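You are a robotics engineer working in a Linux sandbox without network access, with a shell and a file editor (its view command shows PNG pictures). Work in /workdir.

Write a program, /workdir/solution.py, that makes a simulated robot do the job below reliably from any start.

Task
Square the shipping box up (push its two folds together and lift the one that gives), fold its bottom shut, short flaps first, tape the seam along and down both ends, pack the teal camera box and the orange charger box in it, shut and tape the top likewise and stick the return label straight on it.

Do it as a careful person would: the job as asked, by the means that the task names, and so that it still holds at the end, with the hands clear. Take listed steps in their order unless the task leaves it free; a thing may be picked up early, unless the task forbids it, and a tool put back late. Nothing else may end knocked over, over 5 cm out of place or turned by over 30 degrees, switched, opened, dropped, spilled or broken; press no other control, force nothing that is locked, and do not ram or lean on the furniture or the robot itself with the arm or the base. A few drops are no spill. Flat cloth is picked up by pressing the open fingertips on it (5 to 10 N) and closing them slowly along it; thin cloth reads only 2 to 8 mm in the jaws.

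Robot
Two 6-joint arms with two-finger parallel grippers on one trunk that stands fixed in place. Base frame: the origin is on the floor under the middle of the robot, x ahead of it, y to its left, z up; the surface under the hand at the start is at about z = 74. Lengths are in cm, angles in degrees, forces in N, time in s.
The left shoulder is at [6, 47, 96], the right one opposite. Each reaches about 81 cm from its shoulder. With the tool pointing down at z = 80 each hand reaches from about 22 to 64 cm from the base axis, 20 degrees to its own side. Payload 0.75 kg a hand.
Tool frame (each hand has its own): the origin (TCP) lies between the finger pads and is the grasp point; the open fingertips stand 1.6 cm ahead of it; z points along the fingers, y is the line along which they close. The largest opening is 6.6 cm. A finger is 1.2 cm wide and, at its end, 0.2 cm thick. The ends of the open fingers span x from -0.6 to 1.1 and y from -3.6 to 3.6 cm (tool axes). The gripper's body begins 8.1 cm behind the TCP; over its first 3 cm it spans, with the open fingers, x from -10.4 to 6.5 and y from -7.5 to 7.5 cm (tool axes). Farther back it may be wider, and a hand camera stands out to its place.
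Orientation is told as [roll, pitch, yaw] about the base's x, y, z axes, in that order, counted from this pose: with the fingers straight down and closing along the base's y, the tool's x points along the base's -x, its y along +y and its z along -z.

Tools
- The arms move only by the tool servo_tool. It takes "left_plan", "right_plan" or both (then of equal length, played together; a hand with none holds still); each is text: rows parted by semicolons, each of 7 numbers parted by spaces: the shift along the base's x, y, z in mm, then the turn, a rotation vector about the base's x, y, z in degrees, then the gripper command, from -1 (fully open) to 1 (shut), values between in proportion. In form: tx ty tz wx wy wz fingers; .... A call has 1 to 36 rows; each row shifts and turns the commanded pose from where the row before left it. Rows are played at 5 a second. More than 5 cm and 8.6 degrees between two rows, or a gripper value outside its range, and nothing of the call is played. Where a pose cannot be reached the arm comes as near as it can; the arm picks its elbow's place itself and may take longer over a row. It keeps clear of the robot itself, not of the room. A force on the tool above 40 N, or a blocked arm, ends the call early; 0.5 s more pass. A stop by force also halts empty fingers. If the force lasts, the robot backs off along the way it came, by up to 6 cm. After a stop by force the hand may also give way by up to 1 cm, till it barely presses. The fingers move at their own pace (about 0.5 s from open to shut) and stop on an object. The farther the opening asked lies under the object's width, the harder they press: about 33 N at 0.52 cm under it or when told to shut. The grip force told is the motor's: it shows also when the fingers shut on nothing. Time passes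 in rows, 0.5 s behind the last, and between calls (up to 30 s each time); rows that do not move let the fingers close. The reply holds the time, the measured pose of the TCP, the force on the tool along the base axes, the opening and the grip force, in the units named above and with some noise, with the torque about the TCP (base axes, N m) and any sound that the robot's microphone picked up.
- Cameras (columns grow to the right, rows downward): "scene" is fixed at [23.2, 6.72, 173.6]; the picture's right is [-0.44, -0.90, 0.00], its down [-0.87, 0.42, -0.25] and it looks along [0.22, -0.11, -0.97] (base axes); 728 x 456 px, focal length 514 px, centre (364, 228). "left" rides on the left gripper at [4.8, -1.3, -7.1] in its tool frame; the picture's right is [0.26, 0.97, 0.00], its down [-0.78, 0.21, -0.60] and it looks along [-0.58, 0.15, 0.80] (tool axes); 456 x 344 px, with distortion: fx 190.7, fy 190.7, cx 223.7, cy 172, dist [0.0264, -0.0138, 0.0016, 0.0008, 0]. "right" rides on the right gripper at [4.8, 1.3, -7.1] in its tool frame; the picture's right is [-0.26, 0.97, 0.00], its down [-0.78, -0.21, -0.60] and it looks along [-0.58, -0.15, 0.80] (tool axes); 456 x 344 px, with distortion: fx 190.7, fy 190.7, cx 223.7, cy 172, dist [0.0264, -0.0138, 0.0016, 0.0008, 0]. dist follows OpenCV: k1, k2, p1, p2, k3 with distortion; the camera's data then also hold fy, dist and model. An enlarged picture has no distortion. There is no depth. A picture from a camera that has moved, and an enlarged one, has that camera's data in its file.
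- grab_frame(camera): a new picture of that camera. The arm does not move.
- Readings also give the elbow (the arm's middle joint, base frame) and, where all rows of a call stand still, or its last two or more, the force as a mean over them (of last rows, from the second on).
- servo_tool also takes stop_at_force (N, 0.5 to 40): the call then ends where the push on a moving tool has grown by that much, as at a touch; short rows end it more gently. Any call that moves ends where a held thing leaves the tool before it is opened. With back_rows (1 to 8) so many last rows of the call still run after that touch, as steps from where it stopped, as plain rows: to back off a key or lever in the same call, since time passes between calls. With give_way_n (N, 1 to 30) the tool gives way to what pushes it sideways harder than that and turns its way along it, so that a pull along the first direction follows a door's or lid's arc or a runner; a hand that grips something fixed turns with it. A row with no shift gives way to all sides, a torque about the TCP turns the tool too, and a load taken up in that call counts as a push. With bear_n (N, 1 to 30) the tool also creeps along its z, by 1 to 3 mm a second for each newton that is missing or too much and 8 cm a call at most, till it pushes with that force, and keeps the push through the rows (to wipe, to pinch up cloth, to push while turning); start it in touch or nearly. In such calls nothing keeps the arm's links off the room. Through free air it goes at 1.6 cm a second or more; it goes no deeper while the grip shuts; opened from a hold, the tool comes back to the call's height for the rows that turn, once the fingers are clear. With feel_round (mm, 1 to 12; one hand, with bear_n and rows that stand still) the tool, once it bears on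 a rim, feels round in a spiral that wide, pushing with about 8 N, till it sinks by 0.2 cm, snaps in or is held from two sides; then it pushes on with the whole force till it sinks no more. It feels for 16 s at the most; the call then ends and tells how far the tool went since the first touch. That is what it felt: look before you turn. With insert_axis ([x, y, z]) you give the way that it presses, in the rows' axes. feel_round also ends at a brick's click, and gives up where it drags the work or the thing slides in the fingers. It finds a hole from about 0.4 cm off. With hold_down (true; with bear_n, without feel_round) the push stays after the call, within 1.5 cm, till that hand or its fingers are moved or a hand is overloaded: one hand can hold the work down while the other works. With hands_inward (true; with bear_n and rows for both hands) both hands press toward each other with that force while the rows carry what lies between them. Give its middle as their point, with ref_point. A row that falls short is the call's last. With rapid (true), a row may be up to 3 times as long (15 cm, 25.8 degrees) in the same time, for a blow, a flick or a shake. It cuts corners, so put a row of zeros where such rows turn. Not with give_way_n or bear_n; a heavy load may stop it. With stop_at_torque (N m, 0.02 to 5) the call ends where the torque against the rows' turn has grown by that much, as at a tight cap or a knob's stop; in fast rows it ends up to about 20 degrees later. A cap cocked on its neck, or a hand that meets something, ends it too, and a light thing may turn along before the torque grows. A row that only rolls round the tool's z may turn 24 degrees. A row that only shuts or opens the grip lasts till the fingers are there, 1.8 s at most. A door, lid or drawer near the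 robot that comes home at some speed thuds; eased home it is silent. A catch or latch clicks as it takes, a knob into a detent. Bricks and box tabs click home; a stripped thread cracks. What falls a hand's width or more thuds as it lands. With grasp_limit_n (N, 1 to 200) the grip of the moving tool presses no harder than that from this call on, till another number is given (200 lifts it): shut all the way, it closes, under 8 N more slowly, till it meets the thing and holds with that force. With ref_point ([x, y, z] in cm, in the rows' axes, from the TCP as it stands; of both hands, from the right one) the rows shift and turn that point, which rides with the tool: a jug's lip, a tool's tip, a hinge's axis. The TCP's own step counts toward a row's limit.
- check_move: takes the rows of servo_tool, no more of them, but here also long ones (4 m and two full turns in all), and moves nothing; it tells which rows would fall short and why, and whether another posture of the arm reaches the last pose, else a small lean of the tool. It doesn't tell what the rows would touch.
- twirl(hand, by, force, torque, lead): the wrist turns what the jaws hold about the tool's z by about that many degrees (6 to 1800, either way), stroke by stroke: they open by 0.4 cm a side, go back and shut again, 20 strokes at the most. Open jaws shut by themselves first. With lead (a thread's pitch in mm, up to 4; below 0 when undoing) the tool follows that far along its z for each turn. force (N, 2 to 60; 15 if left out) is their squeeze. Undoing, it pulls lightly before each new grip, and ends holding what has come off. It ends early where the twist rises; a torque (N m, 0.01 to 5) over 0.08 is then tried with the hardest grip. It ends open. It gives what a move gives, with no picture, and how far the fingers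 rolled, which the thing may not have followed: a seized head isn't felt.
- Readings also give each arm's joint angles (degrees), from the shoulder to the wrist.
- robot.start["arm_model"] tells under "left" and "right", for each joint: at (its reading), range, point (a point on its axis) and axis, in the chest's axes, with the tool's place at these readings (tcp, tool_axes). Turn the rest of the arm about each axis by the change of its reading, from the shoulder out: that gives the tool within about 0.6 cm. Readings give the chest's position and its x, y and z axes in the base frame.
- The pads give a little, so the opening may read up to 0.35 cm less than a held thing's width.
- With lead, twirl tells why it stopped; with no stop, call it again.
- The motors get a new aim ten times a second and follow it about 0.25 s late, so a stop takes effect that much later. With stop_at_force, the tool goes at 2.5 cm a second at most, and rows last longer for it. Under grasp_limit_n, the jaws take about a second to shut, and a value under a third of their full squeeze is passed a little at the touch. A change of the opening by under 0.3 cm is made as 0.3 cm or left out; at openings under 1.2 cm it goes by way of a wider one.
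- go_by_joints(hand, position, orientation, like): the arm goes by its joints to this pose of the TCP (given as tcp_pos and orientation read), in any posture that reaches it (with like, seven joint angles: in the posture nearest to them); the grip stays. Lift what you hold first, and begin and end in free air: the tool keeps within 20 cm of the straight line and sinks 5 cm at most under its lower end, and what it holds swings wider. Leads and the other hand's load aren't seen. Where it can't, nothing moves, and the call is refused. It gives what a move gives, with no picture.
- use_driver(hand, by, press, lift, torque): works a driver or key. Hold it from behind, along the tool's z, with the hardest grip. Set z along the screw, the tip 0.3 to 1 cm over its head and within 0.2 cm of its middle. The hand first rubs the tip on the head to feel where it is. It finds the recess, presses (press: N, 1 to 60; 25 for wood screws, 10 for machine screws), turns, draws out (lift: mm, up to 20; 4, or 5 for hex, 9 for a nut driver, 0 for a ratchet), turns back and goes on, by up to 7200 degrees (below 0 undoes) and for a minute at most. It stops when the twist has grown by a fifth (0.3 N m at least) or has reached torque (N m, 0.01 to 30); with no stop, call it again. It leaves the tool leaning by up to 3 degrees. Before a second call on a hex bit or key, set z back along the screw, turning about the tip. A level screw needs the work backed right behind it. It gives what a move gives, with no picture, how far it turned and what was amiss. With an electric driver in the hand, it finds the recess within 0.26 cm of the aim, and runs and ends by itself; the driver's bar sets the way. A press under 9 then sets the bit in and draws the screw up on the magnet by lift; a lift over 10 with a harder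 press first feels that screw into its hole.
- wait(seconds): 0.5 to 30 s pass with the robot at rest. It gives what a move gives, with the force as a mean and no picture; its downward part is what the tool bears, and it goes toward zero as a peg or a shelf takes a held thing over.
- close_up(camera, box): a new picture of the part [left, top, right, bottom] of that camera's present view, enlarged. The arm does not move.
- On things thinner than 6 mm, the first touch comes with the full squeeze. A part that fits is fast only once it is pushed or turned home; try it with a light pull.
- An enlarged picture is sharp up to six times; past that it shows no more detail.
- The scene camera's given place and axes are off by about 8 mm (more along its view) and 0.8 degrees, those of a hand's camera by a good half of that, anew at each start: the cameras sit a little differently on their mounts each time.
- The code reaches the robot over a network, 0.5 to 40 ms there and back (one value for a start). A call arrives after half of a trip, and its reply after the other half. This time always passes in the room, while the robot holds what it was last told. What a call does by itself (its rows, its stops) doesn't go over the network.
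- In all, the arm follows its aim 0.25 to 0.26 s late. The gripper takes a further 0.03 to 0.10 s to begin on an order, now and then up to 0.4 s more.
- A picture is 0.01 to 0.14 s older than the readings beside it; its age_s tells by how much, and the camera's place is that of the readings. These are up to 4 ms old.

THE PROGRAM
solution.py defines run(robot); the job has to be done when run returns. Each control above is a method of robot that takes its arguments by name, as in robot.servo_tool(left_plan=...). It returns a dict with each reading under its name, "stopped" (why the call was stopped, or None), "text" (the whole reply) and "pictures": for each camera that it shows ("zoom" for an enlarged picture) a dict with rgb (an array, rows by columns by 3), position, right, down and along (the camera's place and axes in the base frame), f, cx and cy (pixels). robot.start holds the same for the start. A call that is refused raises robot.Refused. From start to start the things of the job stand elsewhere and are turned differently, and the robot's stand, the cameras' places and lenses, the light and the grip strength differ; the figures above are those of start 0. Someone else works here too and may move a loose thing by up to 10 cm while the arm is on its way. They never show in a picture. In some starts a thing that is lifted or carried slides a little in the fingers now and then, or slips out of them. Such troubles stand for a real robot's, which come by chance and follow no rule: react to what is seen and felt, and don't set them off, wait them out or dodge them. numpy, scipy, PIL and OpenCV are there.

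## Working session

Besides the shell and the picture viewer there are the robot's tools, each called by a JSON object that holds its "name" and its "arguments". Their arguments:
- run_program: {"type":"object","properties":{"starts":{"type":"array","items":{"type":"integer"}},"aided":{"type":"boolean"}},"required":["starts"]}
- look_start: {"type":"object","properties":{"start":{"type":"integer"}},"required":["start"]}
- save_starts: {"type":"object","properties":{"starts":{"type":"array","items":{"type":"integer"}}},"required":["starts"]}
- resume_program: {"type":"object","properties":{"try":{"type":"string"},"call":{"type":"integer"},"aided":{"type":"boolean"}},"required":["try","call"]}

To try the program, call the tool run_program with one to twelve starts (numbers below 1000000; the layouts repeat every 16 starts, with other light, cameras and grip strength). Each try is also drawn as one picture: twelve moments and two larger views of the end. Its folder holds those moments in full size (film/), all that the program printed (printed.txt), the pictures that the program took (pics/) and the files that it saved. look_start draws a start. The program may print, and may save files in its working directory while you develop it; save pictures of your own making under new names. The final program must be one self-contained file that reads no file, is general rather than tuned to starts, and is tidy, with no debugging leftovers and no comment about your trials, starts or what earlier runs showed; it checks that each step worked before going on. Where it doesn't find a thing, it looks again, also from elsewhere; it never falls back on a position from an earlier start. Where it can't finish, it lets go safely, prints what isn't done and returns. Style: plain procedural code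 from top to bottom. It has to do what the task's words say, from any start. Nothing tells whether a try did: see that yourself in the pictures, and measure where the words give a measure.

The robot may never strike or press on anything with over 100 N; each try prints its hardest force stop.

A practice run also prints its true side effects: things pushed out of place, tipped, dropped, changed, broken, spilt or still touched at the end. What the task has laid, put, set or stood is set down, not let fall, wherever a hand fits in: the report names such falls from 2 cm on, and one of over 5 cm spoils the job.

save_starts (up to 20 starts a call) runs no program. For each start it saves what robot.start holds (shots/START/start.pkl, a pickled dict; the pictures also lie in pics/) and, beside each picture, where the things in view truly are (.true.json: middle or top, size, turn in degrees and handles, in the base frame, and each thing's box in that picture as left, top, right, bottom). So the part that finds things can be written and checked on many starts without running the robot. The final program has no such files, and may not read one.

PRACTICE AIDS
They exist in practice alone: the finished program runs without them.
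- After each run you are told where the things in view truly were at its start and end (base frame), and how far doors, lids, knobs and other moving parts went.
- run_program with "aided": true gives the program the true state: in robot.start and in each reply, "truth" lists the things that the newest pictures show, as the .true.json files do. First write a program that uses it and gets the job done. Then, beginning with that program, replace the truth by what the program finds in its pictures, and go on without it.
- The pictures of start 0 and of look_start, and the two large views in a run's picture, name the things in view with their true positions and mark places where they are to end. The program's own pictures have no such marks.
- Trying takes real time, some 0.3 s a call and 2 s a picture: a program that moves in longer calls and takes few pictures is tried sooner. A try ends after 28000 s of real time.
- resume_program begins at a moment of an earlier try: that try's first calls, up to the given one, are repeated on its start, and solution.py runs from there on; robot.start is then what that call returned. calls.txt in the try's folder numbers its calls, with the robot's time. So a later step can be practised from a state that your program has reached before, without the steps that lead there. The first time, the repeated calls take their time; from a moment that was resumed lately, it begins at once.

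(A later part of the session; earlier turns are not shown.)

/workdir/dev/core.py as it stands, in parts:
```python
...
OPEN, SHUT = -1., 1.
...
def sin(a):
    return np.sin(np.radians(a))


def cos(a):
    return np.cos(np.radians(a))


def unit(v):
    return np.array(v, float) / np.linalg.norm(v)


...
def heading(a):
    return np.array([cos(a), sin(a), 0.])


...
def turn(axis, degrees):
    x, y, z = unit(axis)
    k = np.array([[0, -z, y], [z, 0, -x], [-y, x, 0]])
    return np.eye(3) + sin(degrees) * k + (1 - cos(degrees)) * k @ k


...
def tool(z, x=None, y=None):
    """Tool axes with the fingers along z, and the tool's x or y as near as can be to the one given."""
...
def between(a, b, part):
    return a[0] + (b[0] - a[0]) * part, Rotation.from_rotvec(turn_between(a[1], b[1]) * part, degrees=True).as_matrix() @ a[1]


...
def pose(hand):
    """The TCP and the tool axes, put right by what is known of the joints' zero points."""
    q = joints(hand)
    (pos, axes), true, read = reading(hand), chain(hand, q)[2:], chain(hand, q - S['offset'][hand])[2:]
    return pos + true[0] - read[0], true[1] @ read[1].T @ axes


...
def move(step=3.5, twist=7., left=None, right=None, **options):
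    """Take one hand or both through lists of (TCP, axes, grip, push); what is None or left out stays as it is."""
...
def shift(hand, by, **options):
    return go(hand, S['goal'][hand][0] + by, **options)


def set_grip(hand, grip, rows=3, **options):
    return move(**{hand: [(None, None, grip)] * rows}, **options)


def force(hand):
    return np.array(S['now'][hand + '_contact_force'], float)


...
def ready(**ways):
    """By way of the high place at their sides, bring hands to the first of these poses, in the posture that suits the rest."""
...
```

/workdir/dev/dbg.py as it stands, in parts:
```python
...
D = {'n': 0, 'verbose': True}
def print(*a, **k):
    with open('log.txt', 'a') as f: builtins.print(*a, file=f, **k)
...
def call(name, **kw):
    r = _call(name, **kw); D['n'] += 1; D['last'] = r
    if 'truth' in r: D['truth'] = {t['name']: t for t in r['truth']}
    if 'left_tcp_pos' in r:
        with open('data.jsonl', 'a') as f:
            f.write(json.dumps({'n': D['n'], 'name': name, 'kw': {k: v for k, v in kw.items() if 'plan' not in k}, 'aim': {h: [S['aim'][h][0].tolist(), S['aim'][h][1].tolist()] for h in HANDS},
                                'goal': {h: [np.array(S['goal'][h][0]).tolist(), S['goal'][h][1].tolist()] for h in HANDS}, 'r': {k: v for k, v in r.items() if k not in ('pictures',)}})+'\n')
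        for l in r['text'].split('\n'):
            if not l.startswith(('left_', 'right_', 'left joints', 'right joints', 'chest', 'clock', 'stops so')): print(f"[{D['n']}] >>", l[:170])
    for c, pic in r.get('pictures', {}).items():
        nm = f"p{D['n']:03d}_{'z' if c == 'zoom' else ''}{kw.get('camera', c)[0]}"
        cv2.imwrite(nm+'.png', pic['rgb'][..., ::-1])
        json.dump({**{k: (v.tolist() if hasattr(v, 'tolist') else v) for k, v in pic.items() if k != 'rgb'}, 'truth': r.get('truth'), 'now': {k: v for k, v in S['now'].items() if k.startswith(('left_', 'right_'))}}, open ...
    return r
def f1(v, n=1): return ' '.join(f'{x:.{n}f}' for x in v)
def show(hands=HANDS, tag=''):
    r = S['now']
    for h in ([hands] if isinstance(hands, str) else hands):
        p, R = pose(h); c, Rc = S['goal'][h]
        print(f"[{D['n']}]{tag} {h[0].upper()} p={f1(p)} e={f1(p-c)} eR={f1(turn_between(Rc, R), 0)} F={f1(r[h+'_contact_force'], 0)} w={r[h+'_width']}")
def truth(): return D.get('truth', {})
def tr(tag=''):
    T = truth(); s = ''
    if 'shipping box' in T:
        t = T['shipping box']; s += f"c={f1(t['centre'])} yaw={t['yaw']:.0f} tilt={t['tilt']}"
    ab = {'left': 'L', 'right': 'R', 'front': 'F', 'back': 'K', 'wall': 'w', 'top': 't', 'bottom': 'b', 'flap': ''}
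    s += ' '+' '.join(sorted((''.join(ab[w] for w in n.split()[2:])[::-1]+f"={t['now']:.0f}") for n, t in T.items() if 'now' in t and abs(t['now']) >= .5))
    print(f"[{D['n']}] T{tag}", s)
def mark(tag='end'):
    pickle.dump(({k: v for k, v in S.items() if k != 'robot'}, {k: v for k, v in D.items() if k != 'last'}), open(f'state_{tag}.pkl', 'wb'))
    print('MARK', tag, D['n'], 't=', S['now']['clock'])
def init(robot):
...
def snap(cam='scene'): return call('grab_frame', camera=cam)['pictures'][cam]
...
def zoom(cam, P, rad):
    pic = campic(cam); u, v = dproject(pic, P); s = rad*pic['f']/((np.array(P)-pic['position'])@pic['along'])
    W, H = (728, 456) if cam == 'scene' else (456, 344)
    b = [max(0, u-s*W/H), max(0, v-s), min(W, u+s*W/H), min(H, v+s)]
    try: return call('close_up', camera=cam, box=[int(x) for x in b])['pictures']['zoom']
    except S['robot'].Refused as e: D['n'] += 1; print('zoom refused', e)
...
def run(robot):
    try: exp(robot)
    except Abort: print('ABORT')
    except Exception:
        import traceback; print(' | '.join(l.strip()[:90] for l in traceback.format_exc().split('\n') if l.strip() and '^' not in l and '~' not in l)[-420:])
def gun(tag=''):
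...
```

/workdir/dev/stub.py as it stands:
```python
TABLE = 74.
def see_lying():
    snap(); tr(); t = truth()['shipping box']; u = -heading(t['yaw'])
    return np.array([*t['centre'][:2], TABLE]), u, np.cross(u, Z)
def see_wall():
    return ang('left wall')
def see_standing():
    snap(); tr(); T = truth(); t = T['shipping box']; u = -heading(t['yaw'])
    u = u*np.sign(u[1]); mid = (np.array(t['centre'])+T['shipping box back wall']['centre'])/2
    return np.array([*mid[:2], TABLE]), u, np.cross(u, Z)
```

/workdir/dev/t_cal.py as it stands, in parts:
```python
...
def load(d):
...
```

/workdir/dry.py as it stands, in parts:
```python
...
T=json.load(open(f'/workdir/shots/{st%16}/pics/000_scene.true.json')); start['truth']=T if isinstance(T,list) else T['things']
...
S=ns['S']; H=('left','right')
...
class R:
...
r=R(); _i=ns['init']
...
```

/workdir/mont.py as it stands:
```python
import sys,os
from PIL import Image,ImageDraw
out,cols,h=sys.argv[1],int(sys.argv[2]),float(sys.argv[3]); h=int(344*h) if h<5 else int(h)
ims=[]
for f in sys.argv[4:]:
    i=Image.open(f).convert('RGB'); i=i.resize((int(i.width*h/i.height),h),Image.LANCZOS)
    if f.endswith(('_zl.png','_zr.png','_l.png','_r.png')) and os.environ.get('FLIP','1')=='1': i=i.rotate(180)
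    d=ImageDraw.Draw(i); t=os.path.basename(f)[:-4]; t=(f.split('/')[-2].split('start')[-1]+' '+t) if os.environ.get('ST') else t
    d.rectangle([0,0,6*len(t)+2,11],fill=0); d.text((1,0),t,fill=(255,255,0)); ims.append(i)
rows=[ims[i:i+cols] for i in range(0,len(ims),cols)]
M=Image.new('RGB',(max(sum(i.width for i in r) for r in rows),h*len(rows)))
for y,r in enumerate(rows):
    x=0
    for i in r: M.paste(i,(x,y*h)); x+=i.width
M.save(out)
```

```bash
cd /workdir && cat dev/t_reach.py dev/e24.py build.py dry.py l m crop; ls runs/048_start3 | head -50; ls runs/048_start3/film; tail -5 runs/048_start3/log.txt
```

```text
exec(open('/workdir/dev/core.py').read()); exec(open('/workdir/dev/steps.py').read())
np.set_printoptions(precision=1,suppress=True,linewidth=200)
S['shoulder']={'right':np.array([6,-47,96.]),'left':np.array([6,47,96.])}; S['joints']={h:np.array([50,20,80,0,80,50.]) for h in HANDS}
def body(h,q):
    P,_,t,m=chain(h,q)
    pts=[(p,3.) for p in np.linspace(P[2],P[3],9)]+[(p,3.5) for p in np.linspace(P[1],P[2],6)]+[(t+m@p,r) for p,r in (([0,0,-20],3.5),([0,0,-16],3),([0,0,-12],3),([0,4,-10],2.2),([0,-4,-10],2.2),([-7.5,0,-9.5],3),([4.8,0,-8],1.8),([0,0,-5],2),([0,0,-1],1))]
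    return np.array([p for p,r in pts]),np.array([r for p,r in pts])
def gunpose(P,m,psi,phi):
    G=tool(-m*cos(psi)-Z*sin(psi),y=-m*sin(psi)+Z*cos(psi)); R=turn(G[:,1],-phi)@G
    return P-G@[0,-3.3,23.5],R,G
def gunbody(P,G): return np.array([P+G@p for p in ([0,0,0],[0,1,-5],[0,5.7,-12],[0,0,-11],[0,3.3,-19],[0,3.3,-28])]),np.array([2.6,3,5.8,3,2,2.])
def dist(a,b): return (np.linalg.norm(a[0][:,None]-b[0][None],axis=-1)-a[1][:,None]-b[1][None]).min()
if __name__=='__main__':
  for x0,y0,yaw in ((38,-6,0),(38,-10,0),(42,-10,0),(38,-8,-15),(42,-10,-15),(38,-12,-15),(42,-13,-15),(38,-12,-30),(42,-14,-30)):
    c=np.array([x0,y0,74.]); u=heading(90+yaw); v=np.cross(u,Z); best=[]
    for phi in (0,15,30,45,60):
      W=[gunpose(c+a*u+z*Z,-u,psi,phi) +(c+a*u+z*Z,) for a,z,psi in ((15,13,78),(11,13,78),(11,16,68),(11,19.7,55),(5,19.7,55))]
      qs=[solve('right',w[0],w[1]) for w in W]
      if any(q is None for q in qs): continue
      sl=min(max(slack(q[0]),slack(q[1])) for q in qs)
      for ly in (10,25,40):
        for ll in (45,55):
          for lu in (0,-3.5):
            R=tool(lean(turn(Z,-ly)@v,ll),x=-Z); p=at_tip(c+lu*u+1.5*v+19*Z,R); q,s2=posture('left',[(p,R)])
            if q is None: continue
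            B=body('left',q); d=min(dist(B,body('right',k[0])) for k in qs); dg=min(dist(B,gunbody(w[3],w[2])) for w in W)
            best.append((min(sl,s2,d*2,dg*3+4),phi,ly,ll,lu,round(sl),round(s2),round(d,1),round(dg,1)))
    best.sort(reverse=True); print(x0,y0,yaw,[tuple(float(round(x,1)) for x in b) for b in best[:2]])
#LIBS core stub steps
def exp(robot):
    init(robot); c,u,v=see_standing()
    fold_long_flaps(c,u,18.1,-88); park('right'); show(); print(see_standing()); mark('shut')
#!/usr/bin/env python3
"""build.py exp.py [try tag]  -> solution.py = libs + dbg + exp ; prints try and call for resume_program"""
import sys,re,pickle,glob,os
exp=open(sys.argv[1]).read(); res='None'
if len(sys.argv)>2:
    d=sorted(glob.glob(f'runs/{sys.argv[2]}*'))[0]; f=os.path.abspath(f"{d}/state_{sys.argv[3] if len(sys.argv)>3 else 'end'}.pkl")
    print('RESUME',d.split('/')[1],'call',pickle.load(open(f,'rb'))[1]['n']); res=repr(f)
libs=re.search(r'#LIBS (.*)',exp); libs=libs.group(1).split() if libs else ['core']
open('solution.py','w').write("\n\n".join(open(f'dev/{l}.py').read() for l in libs+['dbg'])+'\nRESUME='+res+'\n'+exp)
compile(open('solution.py').read(),'solution.py','exec')
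#!/usr/bin/env python3
"""dry.py START : kinematic dry run of solution.py (no physics)"""
import sys,os,pickle,json,copy,runpy,shutil,numpy as np
from scipy.spatial.transform import Rotation as Rot
st=int(sys.argv[1]); d=f'/tmp/dry_start{st}'; shutil.rmtree(d,ignore_errors=True); os.makedirs(d)
start=pickle.load(open(f'/workdir/shots/{st%16}/start.pkl','rb'))
T=json.load(open(f'/workdir/shots/{st%16}/pics/000_scene.true.json')); start['truth']=T if isinstance(T,list) else T['things']
os.chdir(d); ns={}; exec(compile(open('/workdir/solution.py').read(),'solution.py','exec'),ns)
S=ns['S']; H=('left','right')
G=np.array([[x,y,z] for x in(-10.4,0,6.5) for y in(-2,2) for z in(-8.1,-11.1)]+[[x,y,z] for x in(-2,2) for y in(-7.5,-4,4,7.5) for z in(-8.1,-11.1)]+[[0,0,-15],[0,0,-20],[0,0,-4],[0,0,0]])
class R:
    class Refused(Exception): pass
    def __init__(s): s.start=start; s.q=None; s.n=0; s.t=0; s.w={h:6.6 for h in H}; s.said=set()
    def setup(s):
        if s.q is None:
            s.q={h:np.delete(np.array(S['now'][h+'_joint angles'],float),2) for h in H}; s.p={h:copy.deepcopy(S['aim'][h]) for h in H}; s.n=ns['D']['n']
        s.n+=1
    def warn(s,k,m):
        if (s.n,k) not in s.said: s.said.add((s.n,k)); ns['print'](f'  !![{s.n}]',k,m)
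    def pts(s,h):
        P,_,t,m=ns['chain'](h,s.q[h]); return t+G@m.T, np.linspace(P[2],P[3],7)
    def chk(s,h):
        g,f=s.pts(h); g2,f2=s.pts('left' if h=='right' else 'right')
        if g[:-2,2].min()<74.8: s.warn(h+' table',round(g[:-2,2].min(),1))
        a=np.vstack([g,f])
        _,_,t,m=ns['chain'](h,s.q[h]); low=min((t+m@[0,k*s.w[h]/2,1.6])[2] for k in(1,-1))
        if low<73.6: s.warn(h+' tips',round(low,1))
        if ((a[:,0]<17)&(a[:,2]<85)).any(): s.warn(h+' body','')
        dd=np.linalg.norm(a[:,None]-np.vstack([g2,f2])[None],axis=-1).min()
        if dd<4: s.warn(h+' other arm',round(dd,1))
    def reply(s,text=''):
        r={'clock':s.t,'stopped':None,'text':text,'truth':start['truth']}
        for h in H:
            _,_,p,m=ns['chain'](h,s.q[h]); F=np.zeros(3)
            r.update({h+'_tcp_pos':p.tolist(),h+'_orientation':Rot.from_matrix(m@ns['DOWN']).as_euler('xyz',degrees=True).tolist(),h+'_contact_force':F.tolist(),h+'_mean force':F.tolist(),h+'_wrist_torque':[0,0,0],h+'_width':s.w[h],h+'_grasp_force':0,h+'_joint angles':np.insert(s.q[h],2,0).tolist()})
        return r
    def servo_tool(s,**k):
        s.setup(); rows={h:np.array([[float(x) for x in r.split()] for r in k[h+'_plan'].split(';')]) for h in H if h+'_plan' in k}
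        for i in range(len(list(rows.values())[0])):
            s.t+=.2
            for h,r in rows.items():
                p,m=s.p[h]; s.p[h]=(p+r[i,:3]/10,Rot.from_rotvec(r[i,3:6],degrees=True).as_matrix()@m); s.w[h]=3.3*(1-r[i,6])
                q=ns['solve'](h,*s.p[h],s.q[h])
                if ns['slack'](q)<0: s.warn(h+' LIMIT',(i,None if q is None else q.round()))
                if q is not None:
                    if np.abs(q-s.q[h]).max()>35: s.warn(h+' fast',(i,q.round()))
                    s.q[h]=q
                s.chk(h)
        s.t+=.5; return s.reply()
    def go_by_joints(s,hand,position,orientation,like):
        s.setup(); m=Rot.from_euler('xyz',orientation,degrees=True).as_matrix()@ns['DOWN']; s.p[hand]=(np.array(position),m)
        q0=s.q[hand]; q=ns['solve'](hand,np.array(position),m,np.delete(np.array(like),2))
        if ns['slack'](q)<0: s.warn(hand+' LIMIT',q)
        for a in np.linspace(0,1,12): s.q[hand]=q0+(q-q0)*a; s.chk(hand)
        s.t+=2; return s.reply()
    def wait(s,seconds): s.setup(); s.t+=seconds; return s.reply()
    def grab_frame(s,camera): s.setup(); return {'text':'','stopped':None,'pictures':{camera:start['pictures'][camera]}}
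    def close_up(s,camera,box): s.setup(); return {'text':'','stopped':None,'pictures':{'zoom':start['pictures'][camera]}}
    def check_move(s,**k): s.setup(); return {'text':''}
ns['_touch']=lambda h,way=-ns['Z'],reach=4,step=.25: (ns['shift'](h,way*1.2),S['goal'][h][0])[1]
if ns['RESUME']: start['truth']=list(pickle.load(open(ns['RESUME'],'rb'))[1]['truth'].values())
if 'see_lying' in ns:
    ns['see_lying']=lambda:(np.array([43,-2,74.]),-ns['heading'](-84),np.cross(-ns['heading'](-84),ns['Z'])); ns['see_standing']=lambda:(np.array([38,-8,74.]),ns['Y'],ns['X'])
r=R(); _i=ns['init']
def init2(rb): _i(rb); r.setup(); r.n-=1
ns['init']=init2; ns['run'](r)
L=open('log.txt').read().split('\n'); print('\n'.join(l[:200] for l in L if len(sys.argv)>2 or not l.startswith(('[','  touch')))); print('dry t=',round(r.t))
#!/bin/bash
for d in /workdir/runs/$1*; do echo "== $(basename $d)"; cut -c1-${2:-200} $d/log.txt | tail -n +${3:-1}; tail -12 $d/printed.txt; done
#!/bin/bash
# m RUN cols scale [pattern]  -> pics/m.png
rm -f /workdir/pics/m.png; d=$(ls -d /workdir/runs/$1* | head -1); python3 /workdir/mont.py /workdir/pics/m.png $2 $3 $(ls $d/${4:-p[0-9]*}.png)
#!/usr/bin/env python3
"""crop RUN l,t,r,b scale cols names..."""
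import sys,glob,cv2,numpy as np
d=sorted(glob.glob(f'/workdir/runs/{sys.argv[1]}*'))[0]; l,t,r,b=map(int,sys.argv[2].split(',')); s=float(sys.argv[3]); c=int(sys.argv[4]); ims=[]
for n in sys.argv[5:]:
    for f in sorted(glob.glob(f'{d}/p{n}*.png')):
        im=cv2.resize(cv2.imread(f)[t:b,l:r],None,fx=s,fy=s,interpolation=cv2.INTER_CUBIC); cv2.putText(im,f.split('/')[-1][:-4],(2,12),0,.45,(0,255,255),1); ims.append(im)
while len(ims)%c: ims.append(0*ims[0])
cv2.imwrite('/workdir/pics/m.png',np.vstack([np.hstack(ims[i:i+c]) for i in range(0,len(ims),c)]))
calls.txt
data.jsonl
film
film.png
log.txt
p126_s.json
p126_s.png
p133_s.json
p133_s.png
p154_s.json
p154_s.png
p158_s.json
p158_s.png
p173_s.json
p173_s.png
p175_s.json
p175_s.png
p178_s.json
p178_s.png
pics
printed.txt
solution.py
state_127.pkl
state_128.pkl
state_129.pkl
state_130.pkl
state_131.pkl
state_132.pkl
state_134.pkl
state_135.pkl
state_136.pkl
state_137.pkl
state_138.pkl
state_139.pkl
state_140.pkl
state_141.pkl
state_142.pkl
state_143.pkl
state_144.pkl
state_145.pkl
state_146.pkl
state_147.pkl
state_148.pkl
state_149.pkl
state_150.pkl
state_151.pkl
state_152.pkl
state_153.pkl
state_155.pkl
state_156.pkl
00_210s.png
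01_210s.png
02_210s.png
03_222s.png
04_222s.png
05_234s.png
06_241s.png
07_249s.png
08_262s.png
09_265s.png
10_269s.png
11_269s.png
[177] L p=38.7 -8.8 94.2 e=-0.1 -0.2 0.6 eR=-1 -1 -0 F=2 -7 18 w=0.0
[177] R p=35.5 -25.7 117.3 e=-0.2 -0.0 -0.0 eR=-0 0 -0 F=8 3 4 w=0.0
[178] T c=30.3 -5.6 87.1 yaw=-90 tilt=90 bF=87 bK=90 bL=92 bR=92 tF=3 wK=92 wL=88 wR=88
(array([38.45, -5.9 , 74.  ]), array([-0.,  1., -0.]), array([ 1.,  0., -0.]))
MARK shut 178 t= 269.2
```

View /workdir/start0/pics/000_scene.png

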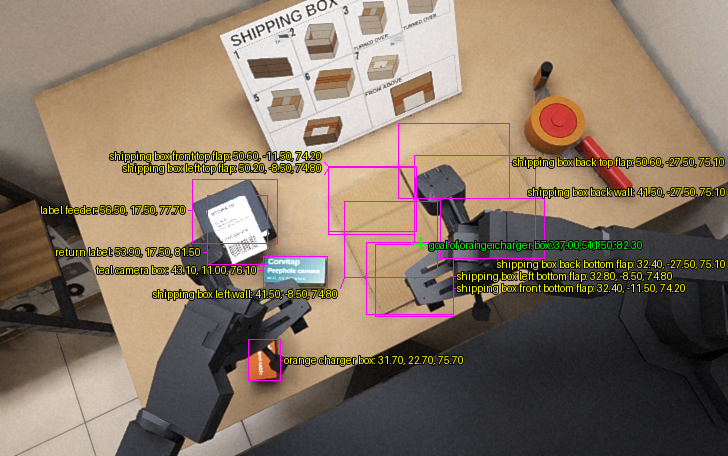

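View /workdir/runs/048_start3/p178_s.png

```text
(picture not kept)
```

```bash
cd /workdir && python3 -c "
import json
j=json.load(open('runs/048_start3/p178_s.json'))
for t in j['truth']: print(t)
"; ls runs | tail -50 | tr '\n' ' '; grep -l gun dev/e*.py
```

```text
{'name': 'shipping box', 'centre': [30.3, -5.6, 87.1], 'size': [22.0, 10.1, 0.4], 'yaw': -90.0, 'tilt': 90, 'foot_top_z': [82.1, 92.2]}
{'name': 'teal camera box', 'centre': [47.1, 27.0, 76.1], 'size': [11.5, 5.0, 4.2], 'yaw': -159.0, 'tilt': 0, 'foot_top_z': [74.0, 78.2]}
{'name': 'shipping box inside', 'top': [38.5, -5.6, 91.6], 'size': [20.8, 14.8], 'yaw': -90.0}
{'name': 'orange charger box', 'centre': [33.0, 24.6, 75.7], 'size': [9.0, 5.0, 3.4], 'yaw': 14.0, 'tilt': 0, 'foot_top_z': [74.0, 77.4]}
{'name': 'return label', 'centre': [61.4, 30.5, 81.5], 'size': [7.6, 11.4, 0.0], 'yaw': -112.0, 'tilt': 0, 'foot_top_z': [81.4, 81.6]}
{'name': 'shipping box right bottom flap', 'centre': [38.6, -13.0, 91.6], 'handles': [[36.2, -9.7, 91.5]], 'moves': 'turns', 'axis': [-1.0, 0.04, 0.0], 'pivot': [38.5, -17.1, 91.8], 'now': 92.5, 'shut_open': [90.0, 0.0]}
{'name': 'shipping box back bottom flap', 'centre': [42.6, -6.2, 92.2], 'handles': [[39.4, -9.8, 92.2]], 'moves': 'turns', 'axis': [0.0, -1.0, 0.0], 'pivot': [46.6, -6.2, 92.2], 'now': 90.4, 'shut_open': [90.0, 0.0]}
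{'name': 'shipping box front bottom flap', 'centre': [34.4, -5.6, 92.4], 'handles': [[37.6, -2.0, 92.6]], 'moves': 'turns', 'axis': [0.0, 1.0, 0.0], 'pivot': [30.3, -5.6, 92.2], 'now': 87.0, 'shut_open': [90.0, 0.0]}
{'name': 'shipping box left bottom flap', 'centre': [38.3, 1.2, 91.7], 'handles': [[40.7, -2.1, 91.5]], 'moves': 'turns', 'axis': [1.0, -0.04, 0.0], 'pivot': [38.5, 5.3, 91.8], 'now': 92.3, 'shut_open': [90.0, 0.0]}
{'name': 'shipping box right wall', 'centre': [38.5, -17.1, 87.1], 'moves': 'turns', 'axis': [0.0, 0.0, 1.0], 'pivot': [30.5, -16.6, 87.1], 'now': 87.6, 'shut_open': [90.0, 0.0]}
{'name': 'shipping box back wall', 'centre': [46.6, -6.2, 87.1], 'moves': 'turns', 'axis': [0.0, 0.0, 1.0], 'pivot': [46.5, -17.2, 87.1], 'now': 92.4, 'shut_open': [90.0, 0.0]}
{'name': 'shipping box left wall', 'centre': [38.5, 5.3, 87.1], 'moves': 'turns', 'axis': [0.0, 0.0, 1.0], 'pivot': [46.5, 4.8, 87.1], 'now': 87.6, 'shut_open': [90.0, 0.0]}
{'name': 'shipping box right top flap', 'centre': [38.5, -17.1, 78.4], 'handles': [[38.5, -17.1, 75.2]], 'moves': 'turns', 'axis': [1.0, -0.04, 0.0], 'pivot': [38.5, -17.1, 82.5], 'now': 0.0, 'shut_open': [90.0, 0.0]}
{'name': 'shipping box front top flap', 'centre': [30.5, -5.6, 78.0], 'handles': [[30.6, -5.6, 74.8]], 'moves': 'turns', 'axis': [0.0, -1.0, 0.0], 'pivot': [30.3, -5.6, 82.1], 'now': 2.8, 'shut_open': [90.0, 0.0]}
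{'name': 'shipping box left top flap', 'centre': [38.5, 5.3, 78.4], 'handles': [[38.5, 5.3, 75.2]], 'moves': 'turns', 'axis': [-1.0, 0.04, 0.0], 'pivot': [38.5, 5.3, 82.5], 'now': -0.0, 'shut_open': [90.0, 0.0]}
{'name': 'shipping box leaflet', 'centre': [77.7, -13.2, 87.3], 'size': [42.0, 19.3, 26.5], 'yaw': -90.0, 'tilt': 0, 'foot_top_z': [74.0, 100.5]}
007_start10 008_start10 009_start10 010_start10 011_start10 012_start11 013_start11 013_start2 014_start11 015_start5 016_start10 016_start26 017_start26 018_start5 019_start5 020_start11 021_start3 022_start3 023_start3 024_start3 025_start3 026_start3 027_start3 028_start3 029_start3 030_start19 030_start3 031_start3 032_start19 032_start3 033_start3 034_start3 035_start3 036_start3 037_start19 037_start3 038_start3 039_start3 040_start3 041_start3 042_start3 043_start10 043_start2 043_start3 043_start7 044_start3 045_start3 046_start3 047_start3 048_start3 dev/e10.py
dev/e15.py
dev/e18.py
dev/e2.py
dev/e9.py
```

```bash
cd /workdir && cat dev/e10.py dev/e18.py; for r in runs/0*; do if grep -q "GUN" $r/log.txt 2>/dev/null; then echo $r; grep GUN $r/log.txt | head -8; ls $r/*.png | tr '\n' ' '; fi; done | cut -c1-400
```

```text
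def exp(robot):
    init(robot)
    c,u,v=boxframe(); m=-u
    Rg=lambda psi: tool(-m*cos(psi)-Z*sin(psi),y=-m*sin(psi)+Z*cos(psi))
    ROL=np.array([-.3,-4.,25.9])
    at=lambda P,psi:(P-Rg(psi)@ROL,Rg(psi))
    P=c-u*6-v*3+Z*(1.25+1.3)
    press('right',-Z,20,step=.4,n=7); gun()
    call('wait',seconds=2); zoom('left',P+Z*2,5)
    shift('right',m*5,step=.5); show('right'); gun(); zoom('left',P+m*3+Z*2,6)
    shift('right',Z*4); gun()
    go('right',*at(P+m*10+Z*3,85),twist=3); gun(); show('right')
    press('right',-Z,18,step=.4,n=12); gun(); zoom('left',P+m*10+Z*2,6)
    shift('right',m*5,step=.5); show('right'); gun(); zoom('left',P+m*13+Z*2,7)
    mark()
def exp(robot):
    init(robot); sync()
    for y in (-16,-28):
        for slope,rot,yaw in ((35,0,0),(35,20,0),(35,0,15),(35,20,15),(45,30,0),(45,45,0),(45,30,15),(55,45,0),(55,0,0)):
            v=heading(yaw); u=np.cross(Z,v)
            R=tool(v*cos(slope)-Z*sin(slope),x=-u); n=R[:,1]*np.sign(R[2,1]); R=turn(n,rot)@R
            at=lambda P: at_tip(P,R)+3.3*n
            s=check('right',[(at([44,y,88]),R)]+[(at([44-k,y,74.2]),R) for k in range(0,26)])
            m=re.search(r'row (\d+): ([^;]*)',s)
            print(y,slope,rot,yaw,f1(R[:,2],2),(46-int(m.group(1)),m.group(2)[:60]) if m else s[:60])
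    g=np.array([49.7,-45.2,76.9]); a=heading(17); b=np.cross(Z,a)
    R=tool(-Z,x=-a); G=g-a*8.3-b*1.7
    go('right',G+Z*8,R,OPEN); go('right',G-Z*.2,step=1.5)
    set_grip('right',SHUT,6,grasp_limit_n=8)
    shift('right',Z*30+a*8,step=1); call('wait',seconds=2)
    set_grip('right',SHUT,6,grasp_limit_n=200); gun()
    R=tool(-Z,y=X); go('right',np.array([36,-14,112.]),R,step=2.5,twist=5); mark('held')
    P=np.array([33,-14,89.])
    p,RL=look_pose('left',P+Y*22,P); swing('left',p+Z*4,RL); go('left',p); zoom('left',P,9); gun()
    go('right',np.array([33,-14,112.]),tool(-Z,y=Y),twist=5); go('right',np.array([30,-14,112.]),tool(-Z,y=-X),twist=5); zoom('left',P,9); zoom('left',P-Z*2,4); gun()
runs/025_start3
[5] GUN c=49.7 -45.2 76.9 yaw=17.0 tilt=0 in tool: h=-0.2 -0.0 -0.2 c-h=-9.3 1.7 0.0 w=6.6 g=0.1
[6] GUN c=49.7 -45.2 76.9 yaw=16.0 tilt=0 in tool: h=-0.2 0.1 -0.4 c-h=-9.4 1.6 -0.0 w=2.36 g=7.9
[7] GUN c=51.2 -44.2 79.6 yaw=19.0 tilt=19 in tool: h=-0.4 0.2 -0.1 c-h=-8.9 2.1 2.6 w=2.32 g=6.2
[8] GUN c=52.5 -43.9 83.0 yaw=19.0 tilt=33 in tool: h=-0.6 -0.0 0.1 c-h=-7.9 1.9 5.0 w=2.33 g=6.9
[9] GUN c=53.0 -44.6 86.1 yaw=14.0 tilt=51 in tool: h=-0.9 -0.2 0.6 c-h=-6.0 1.3 7.3 w=2.35 g=6.2
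[10] GUN c=48.6 -47.2 88.6 yaw=-110.0 tilt=96 in tool: h=-0.8 -0.5 2.4 c-h=1.0 0.4 9.4 w=2.22 g=8.7
[11] GUN c=48.6 -46.7 94.6 yaw=-119.0 tilt=96 in tool: h=-0.8 -0.5 2.5 c-h=0.8 0.8 9.4 w=2.19 g=7.6
[12] GUN c=48.6 -46.7 94.6 yaw=-120.0 tilt=96 in tool: h=-0.9 -0.4 2.4 c-h=1.0 0.7 9.5 w=2.19 g=7.9
runs/025_start3/film.png runs/025_start3/p014_r.png runs/025_start3/p016_zs.png runs/026_start3
[17] GUN c=41.3 -9.8 92.9 yaw=121.0 tilt=94 in tool: h=-0.7 -0.8 3.4 c-h=0.7 0.7 9.5 w=2.17 g=29.3
[27] GUN c=41.1 -9.2 91.5 yaw=119.0 tilt=93 in tool: h=-0.6 -0.8 3.5 c-h=0.7 0.9 9.4 w=2.17 g=29.6
[29] GUN c=42.0 -12.5 91.4 yaw=119.0 tilt=93 in tool: h=-0.6 -0.7 3.5 c-h=0.7 1.0 9.4 w=2.18 g=29.4
[30] GUN c=43.4 -16.4 91.3 yaw=119.0 tilt=93 in tool: h=-0.5 -0.8 3.5 c-h=0.7 1.0 9.4 w=2.18 g=29.7
[32] GUN c=44.8 -20.5 91.2 yaw=120.0 tilt=93 in tool: h=-0.5 -0.7 3.4 c-h=0.7 1.0 9.5 w=2.18 g=29.7
[33] GUN c=46.1 -24.5 91.1 yaw=122.0 tilt=94 in tool: h=-0.5 -0.6 3.4 c-h=0.7 0.9 9.4 w=2.17 g=30.6
runs/026_start3/film.png runs/026_start3/p019_zl.png runs/026_start3/p028_zl.png runs/026_start3/p031_zl.png runs/026_start3/p034_zl.png runs/026_start3/p036_zl.png runs/026_start3/p037_zs.png runs/027_start3
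[34] GUN c=40.9 -7.6 91.0 yaw=113.0 tilt=90 in tool: h=-0.5 -0.5 3.3 c-h=0.6 2.0 9.3 w=2.32 g=29.9
[37] GUN c=41.8 -11.7 91.0 yaw=114.0 tilt=90 in tool: h=-0.4 -0.5 3.3 c-h=0.6 2.0 9.3 w=2.34 g=29.8
[39] GUN c=43.1 -14.5 92.1 yaw=114.0 tilt=91 in tool: h=-0.8 -0.8 3.4 c-h=0.3 0.7 9.4 w=2.17 g=30.7
[40] GUN c=43.9 -12.5 93.4 yaw=-39.0 tilt=89 in tool: h=-1.3 -0.4 2.6 c-h=-0.2 0.8 9.5 w=2.17 g=30.1
[52] GUN c=44.1 -13.3 89.8 yaw=-67.0 tilt=90 in tool: h=-1.3 -0.5 2.6 c-h=0.2 0.0 9.5 w=2.23 g=30.0
[54] GUN c=46.1 -18.6 89.3 yaw=-72.0 tilt=90 in tool: h=-1.2 -0.5 2.5 c-h=0.2 -0.4 9.5 w=2.28 g=29.7
runs/027_start3/film.png runs/027_start3/p036_zl.png runs/027_start3/p038_zl.png runs/027_start3/p053_zl.png runs/027_start3/p055_zl.png runs/036_start3
[26] GUN c=49.8 -46.2 95.2 yaw=-124.0 tilt=97 in tool: h=-1.2 -0.3 1.9 c-h=1.0 0.8 9.4 w=2.17 g=29.8
[30] GUN c=38.6 -15.3 100.6 yaw=-3.0 tilt=90 in tool: h=-1.5 0.5 1.9 c-h=0.0 2.3 9.2 w=2.17 g=29.7
[34] GUN c=29.6 -14.2 100.0 yaw=-68.0 tilt=99 in tool: h=-1.0 -0.8 2.0 c-h=1.4 1.0 9.3 w=2.17 g=29.5
runs/036_start3/film.png runs/036_start3/p030_zl.png runs/036_start3/p033_zl.png runs/036_start3/p034_zl.png 
```

```bash
cd /workdir && python3 mont.py pics/m.png 3 1 runs/025_start3/p014_r.png runs/036_start3/p030_zl.png runs/036_start3/p033_zl.png runs/036_start3/p034_zl.png runs/026_start3/p028_zl.png runs/027_start3/p036_zl.png; python3 -c "
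import cv2
for f in ['runs/025_start3/p016_zs.png','pics/m.png']: print(cv2.imread(f).shape)"
```

```text
(456, 728, 3)
(688, 1360, 3)
```

View /workdir/pics/m.png

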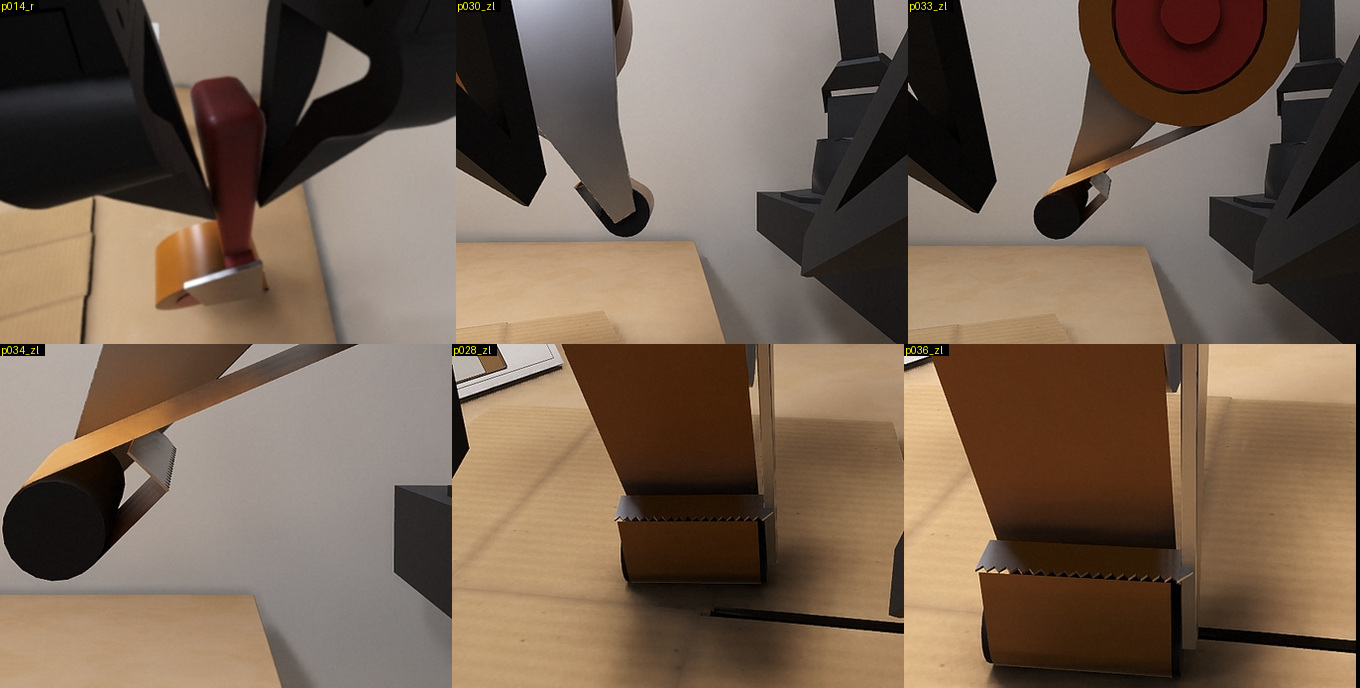

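```bash
cd /workdir && cat >> dev/stub.py <<'E'
def see_gun():
    snap(); t = truth()['red tape gun']
    return np.array(t['centre']), heading(t['yaw'])
def gun_in_hand(look=True):
    if look: snap()
    t = truth()['red tape gun']; p, R = pose('right'); c = np.array(t['centre']); d = R.T@(c-np.array(t['handles'][0]))
    s = S['gun_side']; a = unit([d[0], 0, d[2]]); G = tool(a, y=s*Y); pry = math.degrees(math.asin(s*d[1]/np.linalg.norm(d)))-10.25
    G = turn(G[:, 0], -pry)@G; rol = R.T@(c-p)+G@[0, -5, 14]
    print(f"[{D['n']}] gun phi={math.degrees(math.atan2(s*d[0], d[2])):.0f} pry={pry:.0f} h={f1(R.T@(np.array(t['handles'][0])-p))} roller={f1(p+R@rol)} w={S['now']['right_width']} F={f1(force('right'), 0)}")
    return rol, G
E
cat > dev/e25.py <<'E'
#LIBS core stub steps
def take_gun(g, a, phi=58):
    b = np.cross(Z, a); S['gun_side'] = 1
    hold, nose = g - 8.8*a - 1.7*b - .2*Z, g + 15.2*a - 1.7*b - 2.8*Z
    axes = tool(-Z, x=-a)
    def raised(t):
        return nose + turn(b, t) @ (hold - nose) - .1*Z, turn(b, -phi*t/90) @ axes
    way = [raised(t) for t in range(10, 91, 10)]
    ready(right=[(hold + 12*Z, axes), (hold, axes), *way])
    move(right=[(hold + 5*Z, None, OPEN), (hold,)], step=1.5)
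    set_grip('right', SHUT, 5); gun_in_hand()
    for part in (way[:3], way[3:6], way[6:]):
        move(right=part, step=1.2, twist=4); gun_in_hand()
    shift('right', 8*Z, step=1.5); gun_in_hand()
def exp(robot):
    init(robot)
    g, a = see_gun(); take_gun(g, a); show(); mark('gun')
E
python3 build.py dev/e25.py 048 shut && python3 dry.py 3 | grep -v tips
```

```text
RESUME 048_start3 call 178
Traceback (most recent call last): | File "solution.py", line 643, in run | try: exp(robot) | File "solution.py", line 680, in exp | g, a = see_gun(); take_gun(g, a); show(); mark('gun') | File "solut

dry t= 0
```

```bash
cd /workdir && python3 - <<'E'
import re
s=open('dev/dbg.py').read()
s=s.replace("if 'truth' in r: D['truth'] = {t['name']: t for t in r['truth']}","if 'truth' in r: D['truth'] = {t['name']: t for t in r['truth']}; D.setdefault('all', {}).update(D['truth'])")
open('dev/dbg.py','w').write(s)
s=open('dev/stub.py').read()
s=s.replace("snap(); t = truth()['red tape gun']\n    return","t = D.get('all', {}).get('red tape gun') or [t for t in json.load(open(f'/workdir/shots/{START%16}/pics/000_scene.true.json')) if t['name'] == 'red tape gun'][0]\n    return")
s=s.replace("    t = truth()['red tape gun']; p, R","    if 'red tape gun' not in truth(): snap('right')\n    if 'red tape gun' not in truth(): snap('left')\n    if 'red tape gun' not in truth(): print('gun unseen'); return D.get('inhand', (np.array([20, -3.3, 12.]), tool([.85, 0, .53], y=Y)))\n    t = truth()['red tape gun']; p, R")
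s=s.replace("    return rol, G\n","    D['inhand'] = rol, G\n    return rol, G\n")
open('dev/stub.py','w').write(s)
E
python3 build.py dev/e25.py 048 shut && python3 dry.py 3 | grep -v tips
```

```text
RESUME 048_start3 call 178
Traceback (most recent call last): | File "solution.py", line 647, in run | try: exp(robot) | File "solution.py", line 684, in exp | g, a = see_gun(); take_gun(g, a); show(); mark('gun') | File "solut

dry t= 0
```

```bash
cd /workdir && sed -i 's/\[-420:\]/[-420:] if 0 else " | ".join(l.strip()[:110] for l in traceback.format_exc().split("\\n") if l.strip() and "^" not in l and "~" not in l)[-330:]/' dev/dbg.py && python3 - <<'E'
s=open('/workdir/dev/dbg.py').read()
import re
i=s.index("        import traceback;"); j=s.index("\n",i)
s=s[:i]+"        import traceback; print('\\n'.join(l.strip()[:150] for l in traceback.format_exc().split('\\n')[-9:] if l.strip() and '^' not in l and '~' not in l))"+s[j:]
open('/workdir/dev/dbg.py','w').write(s)
E
python3 build.py dev/e25.py 048 shut && python3 dry.py 3 | grep -v tips; head -c 600 shots/3/pics/000_scene.true.json
```

```text
RESUME 048_start3 call 178
File "solution.py", line 684, in exp
g, a = see_gun(); take_gun(g, a); show(); mark('gun')
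File "solution.py", line 339, in see_gun
t = D.get('all', {}).get('red tape gun') or [t for t in json.load(open(f'/workdir/shots/{START%16}/pics/000_scene.true.json')) if t['name'] == 'red ta
TypeError: string indices must be integers, not 'str'

dry t= 0
{"time_s": 0.0, "things": [{"name": "shipping box", "centre": [41.5, 0.0, 74.2], "size": [22.0, 10.1, 0.4], "yaw": -70.0, "tilt": 0, "foot_top_z": [74.0, 74.3]}, {"name": "teal camera box", "centre": [47.2, 26.9, 76.1], "size": [11.5, 5.0, 4.2], "yaw": -158.0, "tilt": 0, "foot_top_z": [74.0, 78.2], "box": [275, 206, 302, 248]}, {"name": "shipping box inside", "top": [37.3, -1.5, 82.3], "size": [20.8, 14.8], "yaw": -70.0}, {"name": "orange charger box", "centre": [33.0, 24.6, 75.7], "size": [9.0, 5.0, 3.4], "yaw": 14.0, "tilt": 0, "foot_top_z": [74.0, 77.4], "box": [277, 270, 304, 312]}, {"name
```

```bash
cd /workdir && sed -i "s|000_scene.true.json')) if|000_scene.true.json'))['things'] if|" dev/stub.py && python3 build.py dev/e25.py 048 shut && python3 dry.py 3 | grep -v tips
```

```text
RESUME 048_start3 call 178
File "solution.py", line 684, in exp
g, a = see_gun(); take_gun(g, a); show(); mark('gun')
File "solution.py", line 339, in see_gun
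t = D.get('all', {}).get('red tape gun') or [t for t in json.load(open(f'/workdir/shots/{START%16}/pics/000_scene.true.json'))['things'] if t['name'] 
IndexError: list index out of range

dry t= 0
```

```bash
cd /workdir && python3 - <<'E'
s=open('dev/stub.py').read()
i=s.index("    t = D.get('all', {}).get('red tape gun') or"); j=s.index("\n",i)
s=s[:i]+"    t = D.get('all', {}).get('red tape gun') or {'centre': [49.7, -45.2, 76.9], 'yaw': 17}"+s[j:]
open('dev/stub.py','w').write(s)
E
python3 build.py dev/e25.py 048 shut && python3 dry.py 3 | grep -v tips
```

```text
RESUME 048_start3 call 178
gun unseen
gun unseen
gun unseen
gun unseen
gun unseen
MARK gun 201 t= 19.099999999999973

dry t= 19
```

{"name": "resume_program", "arguments": {"try": "048_start3", "call": 178, "aided": true}}

```text
start 3: the program ran to its end; ended at 289 s after 13 calls; force stops 0; side effects: parcel back bottom is still touched; parcel front bottom is still touched; tape gun is still touched; picture: runs/049_start3/film.png
truly, at the start (base frame, cm): shipping box middle [41.5, 0.0, 74.2], turned -70.0 degrees; teal camera box middle [47.2, 26.9, 76.1], turned -158.0 degrees; shipping box inside top [37.3, -1.5, 82.3], turned -70.0 degrees; orange charger box middle [33.0, 24.6, 75.7], turned 14.0 degrees; return label middle [61.4, 30.5, 81.5], turned -112.0 degrees; shipping box left bottom flap middle [32.3, -0.1, 74.8], turned to 0.0 degrees (shut 90.0, open 0.0); shipping box front bottom flap middle [32.9, -3.1, 74.2], turned to 0.0 degrees (shut 90.0, open 0.0); shipping box left wall middle [40.5, 2.8, 74.8], turned to 2.0 degrees (shut 90.0, open 0.0); shipping box back bottom flap middle [38.3, -18.2, 75.1], turned to 0.0 degrees (shut 90.0, open 0.0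); shipping box back wall middle [46.9, -15.1, 75.1], turned to 178.0 degrees (shut 90.0, open 0.0); shipping box left top flap middle [48.7, 5.8, 74.8], turned to 0.0 degrees (shut 90.0, open 0.0); shipping box front top flap middle [50.1, 3.0, 74.2], turned to 0.0 degrees (shut 90.0, open 0.0); shipping box back top flap middle [55.5, -12.0, 75.1], turned to 0.0 degrees (shut 90.0, open 0.0); label feeder middle [63.8, 29.5, 77.7], turned -112.0 degrees
truly, at the end (base frame, cm): shipping box middle [30.3, -5.6, 87.1], turned -90.0 degrees; teal camera box middle [47.1, 27.0, 76.1], turned -159.0 degrees; shipping box inside top [38.5, -5.6, 91.6], turned -90.0 degrees; orange charger box middle [33.0, 24.6, 75.7], turned 14.0 degrees; return label middle [61.4, 30.5, 81.5], turned -112.0 degrees; shipping box right bottom flap middle [38.6, -13.0, 91.6], turned to 92.5 degrees (shut 90.0, open 0.0); shipping box back bottom flap middle [42.6, -6.2, 92.2], turned to 90.4 degrees (shut 90.0, open 0.0); shipping box front bottom flap middle [34.4, -5.6, 92.4], turned to 87.0 degrees (shut 90.0, open 0.0); shipping box left bottom flap middle [38.3, 1.2, 91.7], turned to 92.3 degrees (shut 90.0, open 0.0); shipping box back wall middle [46.7, -6.2, 87.1], turned to 92.4 degrees (shut 90.0, open 0.0); red tape gun middle [71.3, -37.7, 95.0], turned 14.0 degrees; shipping box left wall middle [38.5, 5.3, 87.1], turned to 87.6 degrees (shut 90.0, open 0.0); shipping box front top flap middle [30.5, -5.6, 78.0], turned to 2.6 degrees (shut 90.0, open 0.0); shipping box left top flap middle [38.5, 5.3, 78.4], turned to -0.0 degrees (shut 90.0, open 0.0); shipping box leaflet middle [79.4, -12.0, 87.3], turned -86.0 degrees
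truly, parts that move: shipping box left bottom flap turns from 90 (shut) to 0 (open) degrees: 0 at the start, 0 to 92.5 on the way, 92.3 at the end; shipping box front bottom flap turns from 90 (shut) to 0 (open) degrees: 0 at the start, -0.1 to 90.3 on the way, 87 at the end; shipping box left wall turns from 90 (shut) to 0 (open) degrees: 2 at the start, 2 to 92.3 on the way, 87.6 at the end; shipping box back bottom flap turns from 90 (shut) to 0 (open) degrees: 0 at the start, -88.4 to 90.4 on the way, 90.4 at the end; shipping box back wall turns from 90 (shut) to 0 (open) degrees: 178 at the start, 87.7 to 178 on the way, 92.4 at the end; shipping box left top flap turns from 90 (shut) to 0 (open) degrees: 0 at the start, 0 to 0 on the way, -0 at the end; shipping box front top flap turns from 90 (shut) to 0 (open) degrees: 0 at the start, -6.3 to 6.9 on the way, 2.6 at the end; shipping box back top flap turns from 90 (shut) to 0 (open) degrees: 0 at the start, 0 to 3.9 on the way, 3.3 at the end
```

```bash
cd /workdir && ./l 049; ./crop 049 364,60,728,400 .75 5 18 19
```

```text
== 049_start3
[183] gun phi=-90 pry=-0 h=0.3 0.4 -0.3 roller=64.5 -45.9 76.9 w=2.18 F=0 -1 6
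[185] gun phi=-44 pry=0 h=-0.6 0.6 0.3 roller=66.9 -44.3 76.8 w=2.17 F=2 -0 -11
[187] gun phi=4 pry=-1 h=-0.8 0.7 1.3 roller=70.1 -43.7 76.2 w=2.17 F=-10 0 -3
[189] gun phi=36 pry=-1 h=-0.6 0.8 1.8 roller=78.1 -42.2 75.8 w=2.18 F=-11 -1 1
[191] gun phi=37 pry=-1 h=-0.5 0.9 1.8 roller=77.4 -41.3 81.9 w=2.17 F=5 -0 -11
[191] L p=38.7 -8.8 94.2 e=-0.1 -0.2 0.6 eR=-1 -1 -0 F=1 -2 18 w=0.0
[191] R p=67.2 -41.5 104.4 e=0.0 0.2 -1.6 eR=-0 1 0 F=5 -0 -11 w=2.17
MARK gun 191 t= 289.4
```

View /workdir/pics/m.png

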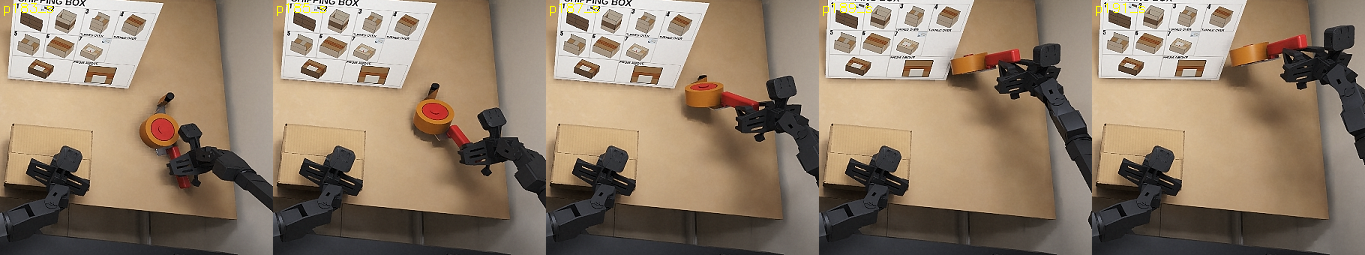

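```bash
cd /workdir
cat > dev/e26.py <<'E'
#LIBS core stub steps
def gun_axes(m, psi):
    return tool(-m*cos(psi) - Z*sin(psi), y=-m*sin(psi) + Z*cos(psi))
def take_gun(g, a, phi=60, at=-6.5):
    b = np.cross(Z, a); S['gun_side'] = 1
    lying = tool(a, y=b); inhand = turn(Y, phi)
    hold = np.array([-.1, -1.7, at])
    rim = np.array([[x, -5 + 1.3*sin(k), 14 + 1.3*cos(k)] for x in (2.9, -2.5) for k in range(0, 360, 30)])
    def raised(part):
        _, axes = between((g, lying), (g, gun_axes(-X, 75)), part)
        roller = g + lying @ [0, -5, 14] - 12*part*X
        pos = roller + axes @ (hold - [0, -5, 14])
        pos[2] = TABLE - ((rim - hold) @ axes[2]).min() + .2*part
        return pos, axes @ inhand
    way = [raised(k/10) for k in range(11)]
    start, axes = way[0]
    ready(right=[(start + 12*Z, axes), *way])
    move(right=[(start - 5*axes[:, 2], None, OPEN), (start,)], step=1.5)
    set_grip('right', SHUT, 5); gun_in_hand()
    for part in (way[1:4], way[4:7], way[7:]):
        move(right=part, step=1.2, twist=4); gun_in_hand()
    shift('right', 14*Z, step=1.5); gun_in_hand()
def at_roller(P, G):
    rol, Gt = D['inhand']; R = G @ Gt.T
    return P - R @ rol, R
def exp(robot):
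    init(robot)
    c = np.array([38.5, -5.9, 74]); u, v = Y, X
    g, a = see_gun(); take_gun(g, a); show(); mark('gun')
    m = u
    P = lambda s, z: c + s*m + z*Z
    move(right=[at_roller(P(-24, 16), gun_axes(heading(135), 80)), at_roller(P(-17, 13), gun_axes(m, 85))], step=2, twist=4); gun_in_hand(); mark('beside')
    for s in (-14, -13, -12, -11, -10, -9):
        move(right=[at_roller(P(s, 13), gun_axes(m, 85))], step=.5); keep = D['inhand']; gun_in_hand(); D['inhand'] = keep
    tr(); mark('pressed')
    for z in (15, 17):
        move(right=[at_roller(P(-9, z), gun_axes(m, 85))], step=.5); keep = D['inhand']; gun_in_hand(); D['inhand'] = keep
    move(right=[at_roller(P(-10, 19), gun_axes(m, 80)), at_roller(P(-10, 19.3), gun_axes(m, 80), )], step=.5); gun_in_hand()
    zoom('scene', P(-12, 18), 8); snap('right'); snap('left'); tr(); mark('corner')
E
python3 build.py dev/e26.py 048 shut && python3 dry.py 3 | grep -v tips
```

```text
RESUME 048_start3 call 178
gun unseen
gun unseen
gun unseen
gun unseen
gun unseen
MARK gun 201 t= 20.899999999999967
File "solution.py", line 699, in exp
move(right=[at_roller(P(-24, 16), gun_axes(heading(135), 80)), at_roller(P(-17, 13), gun_axes(m, 85))], step=2, twist=4); gun_in_hand(); mark('beside'
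File "solution.py", line 691, in at_roller
rol, Gt = D['inhand']; R = G @ Gt.T
KeyError: 'inhand'

dry t= 21
```

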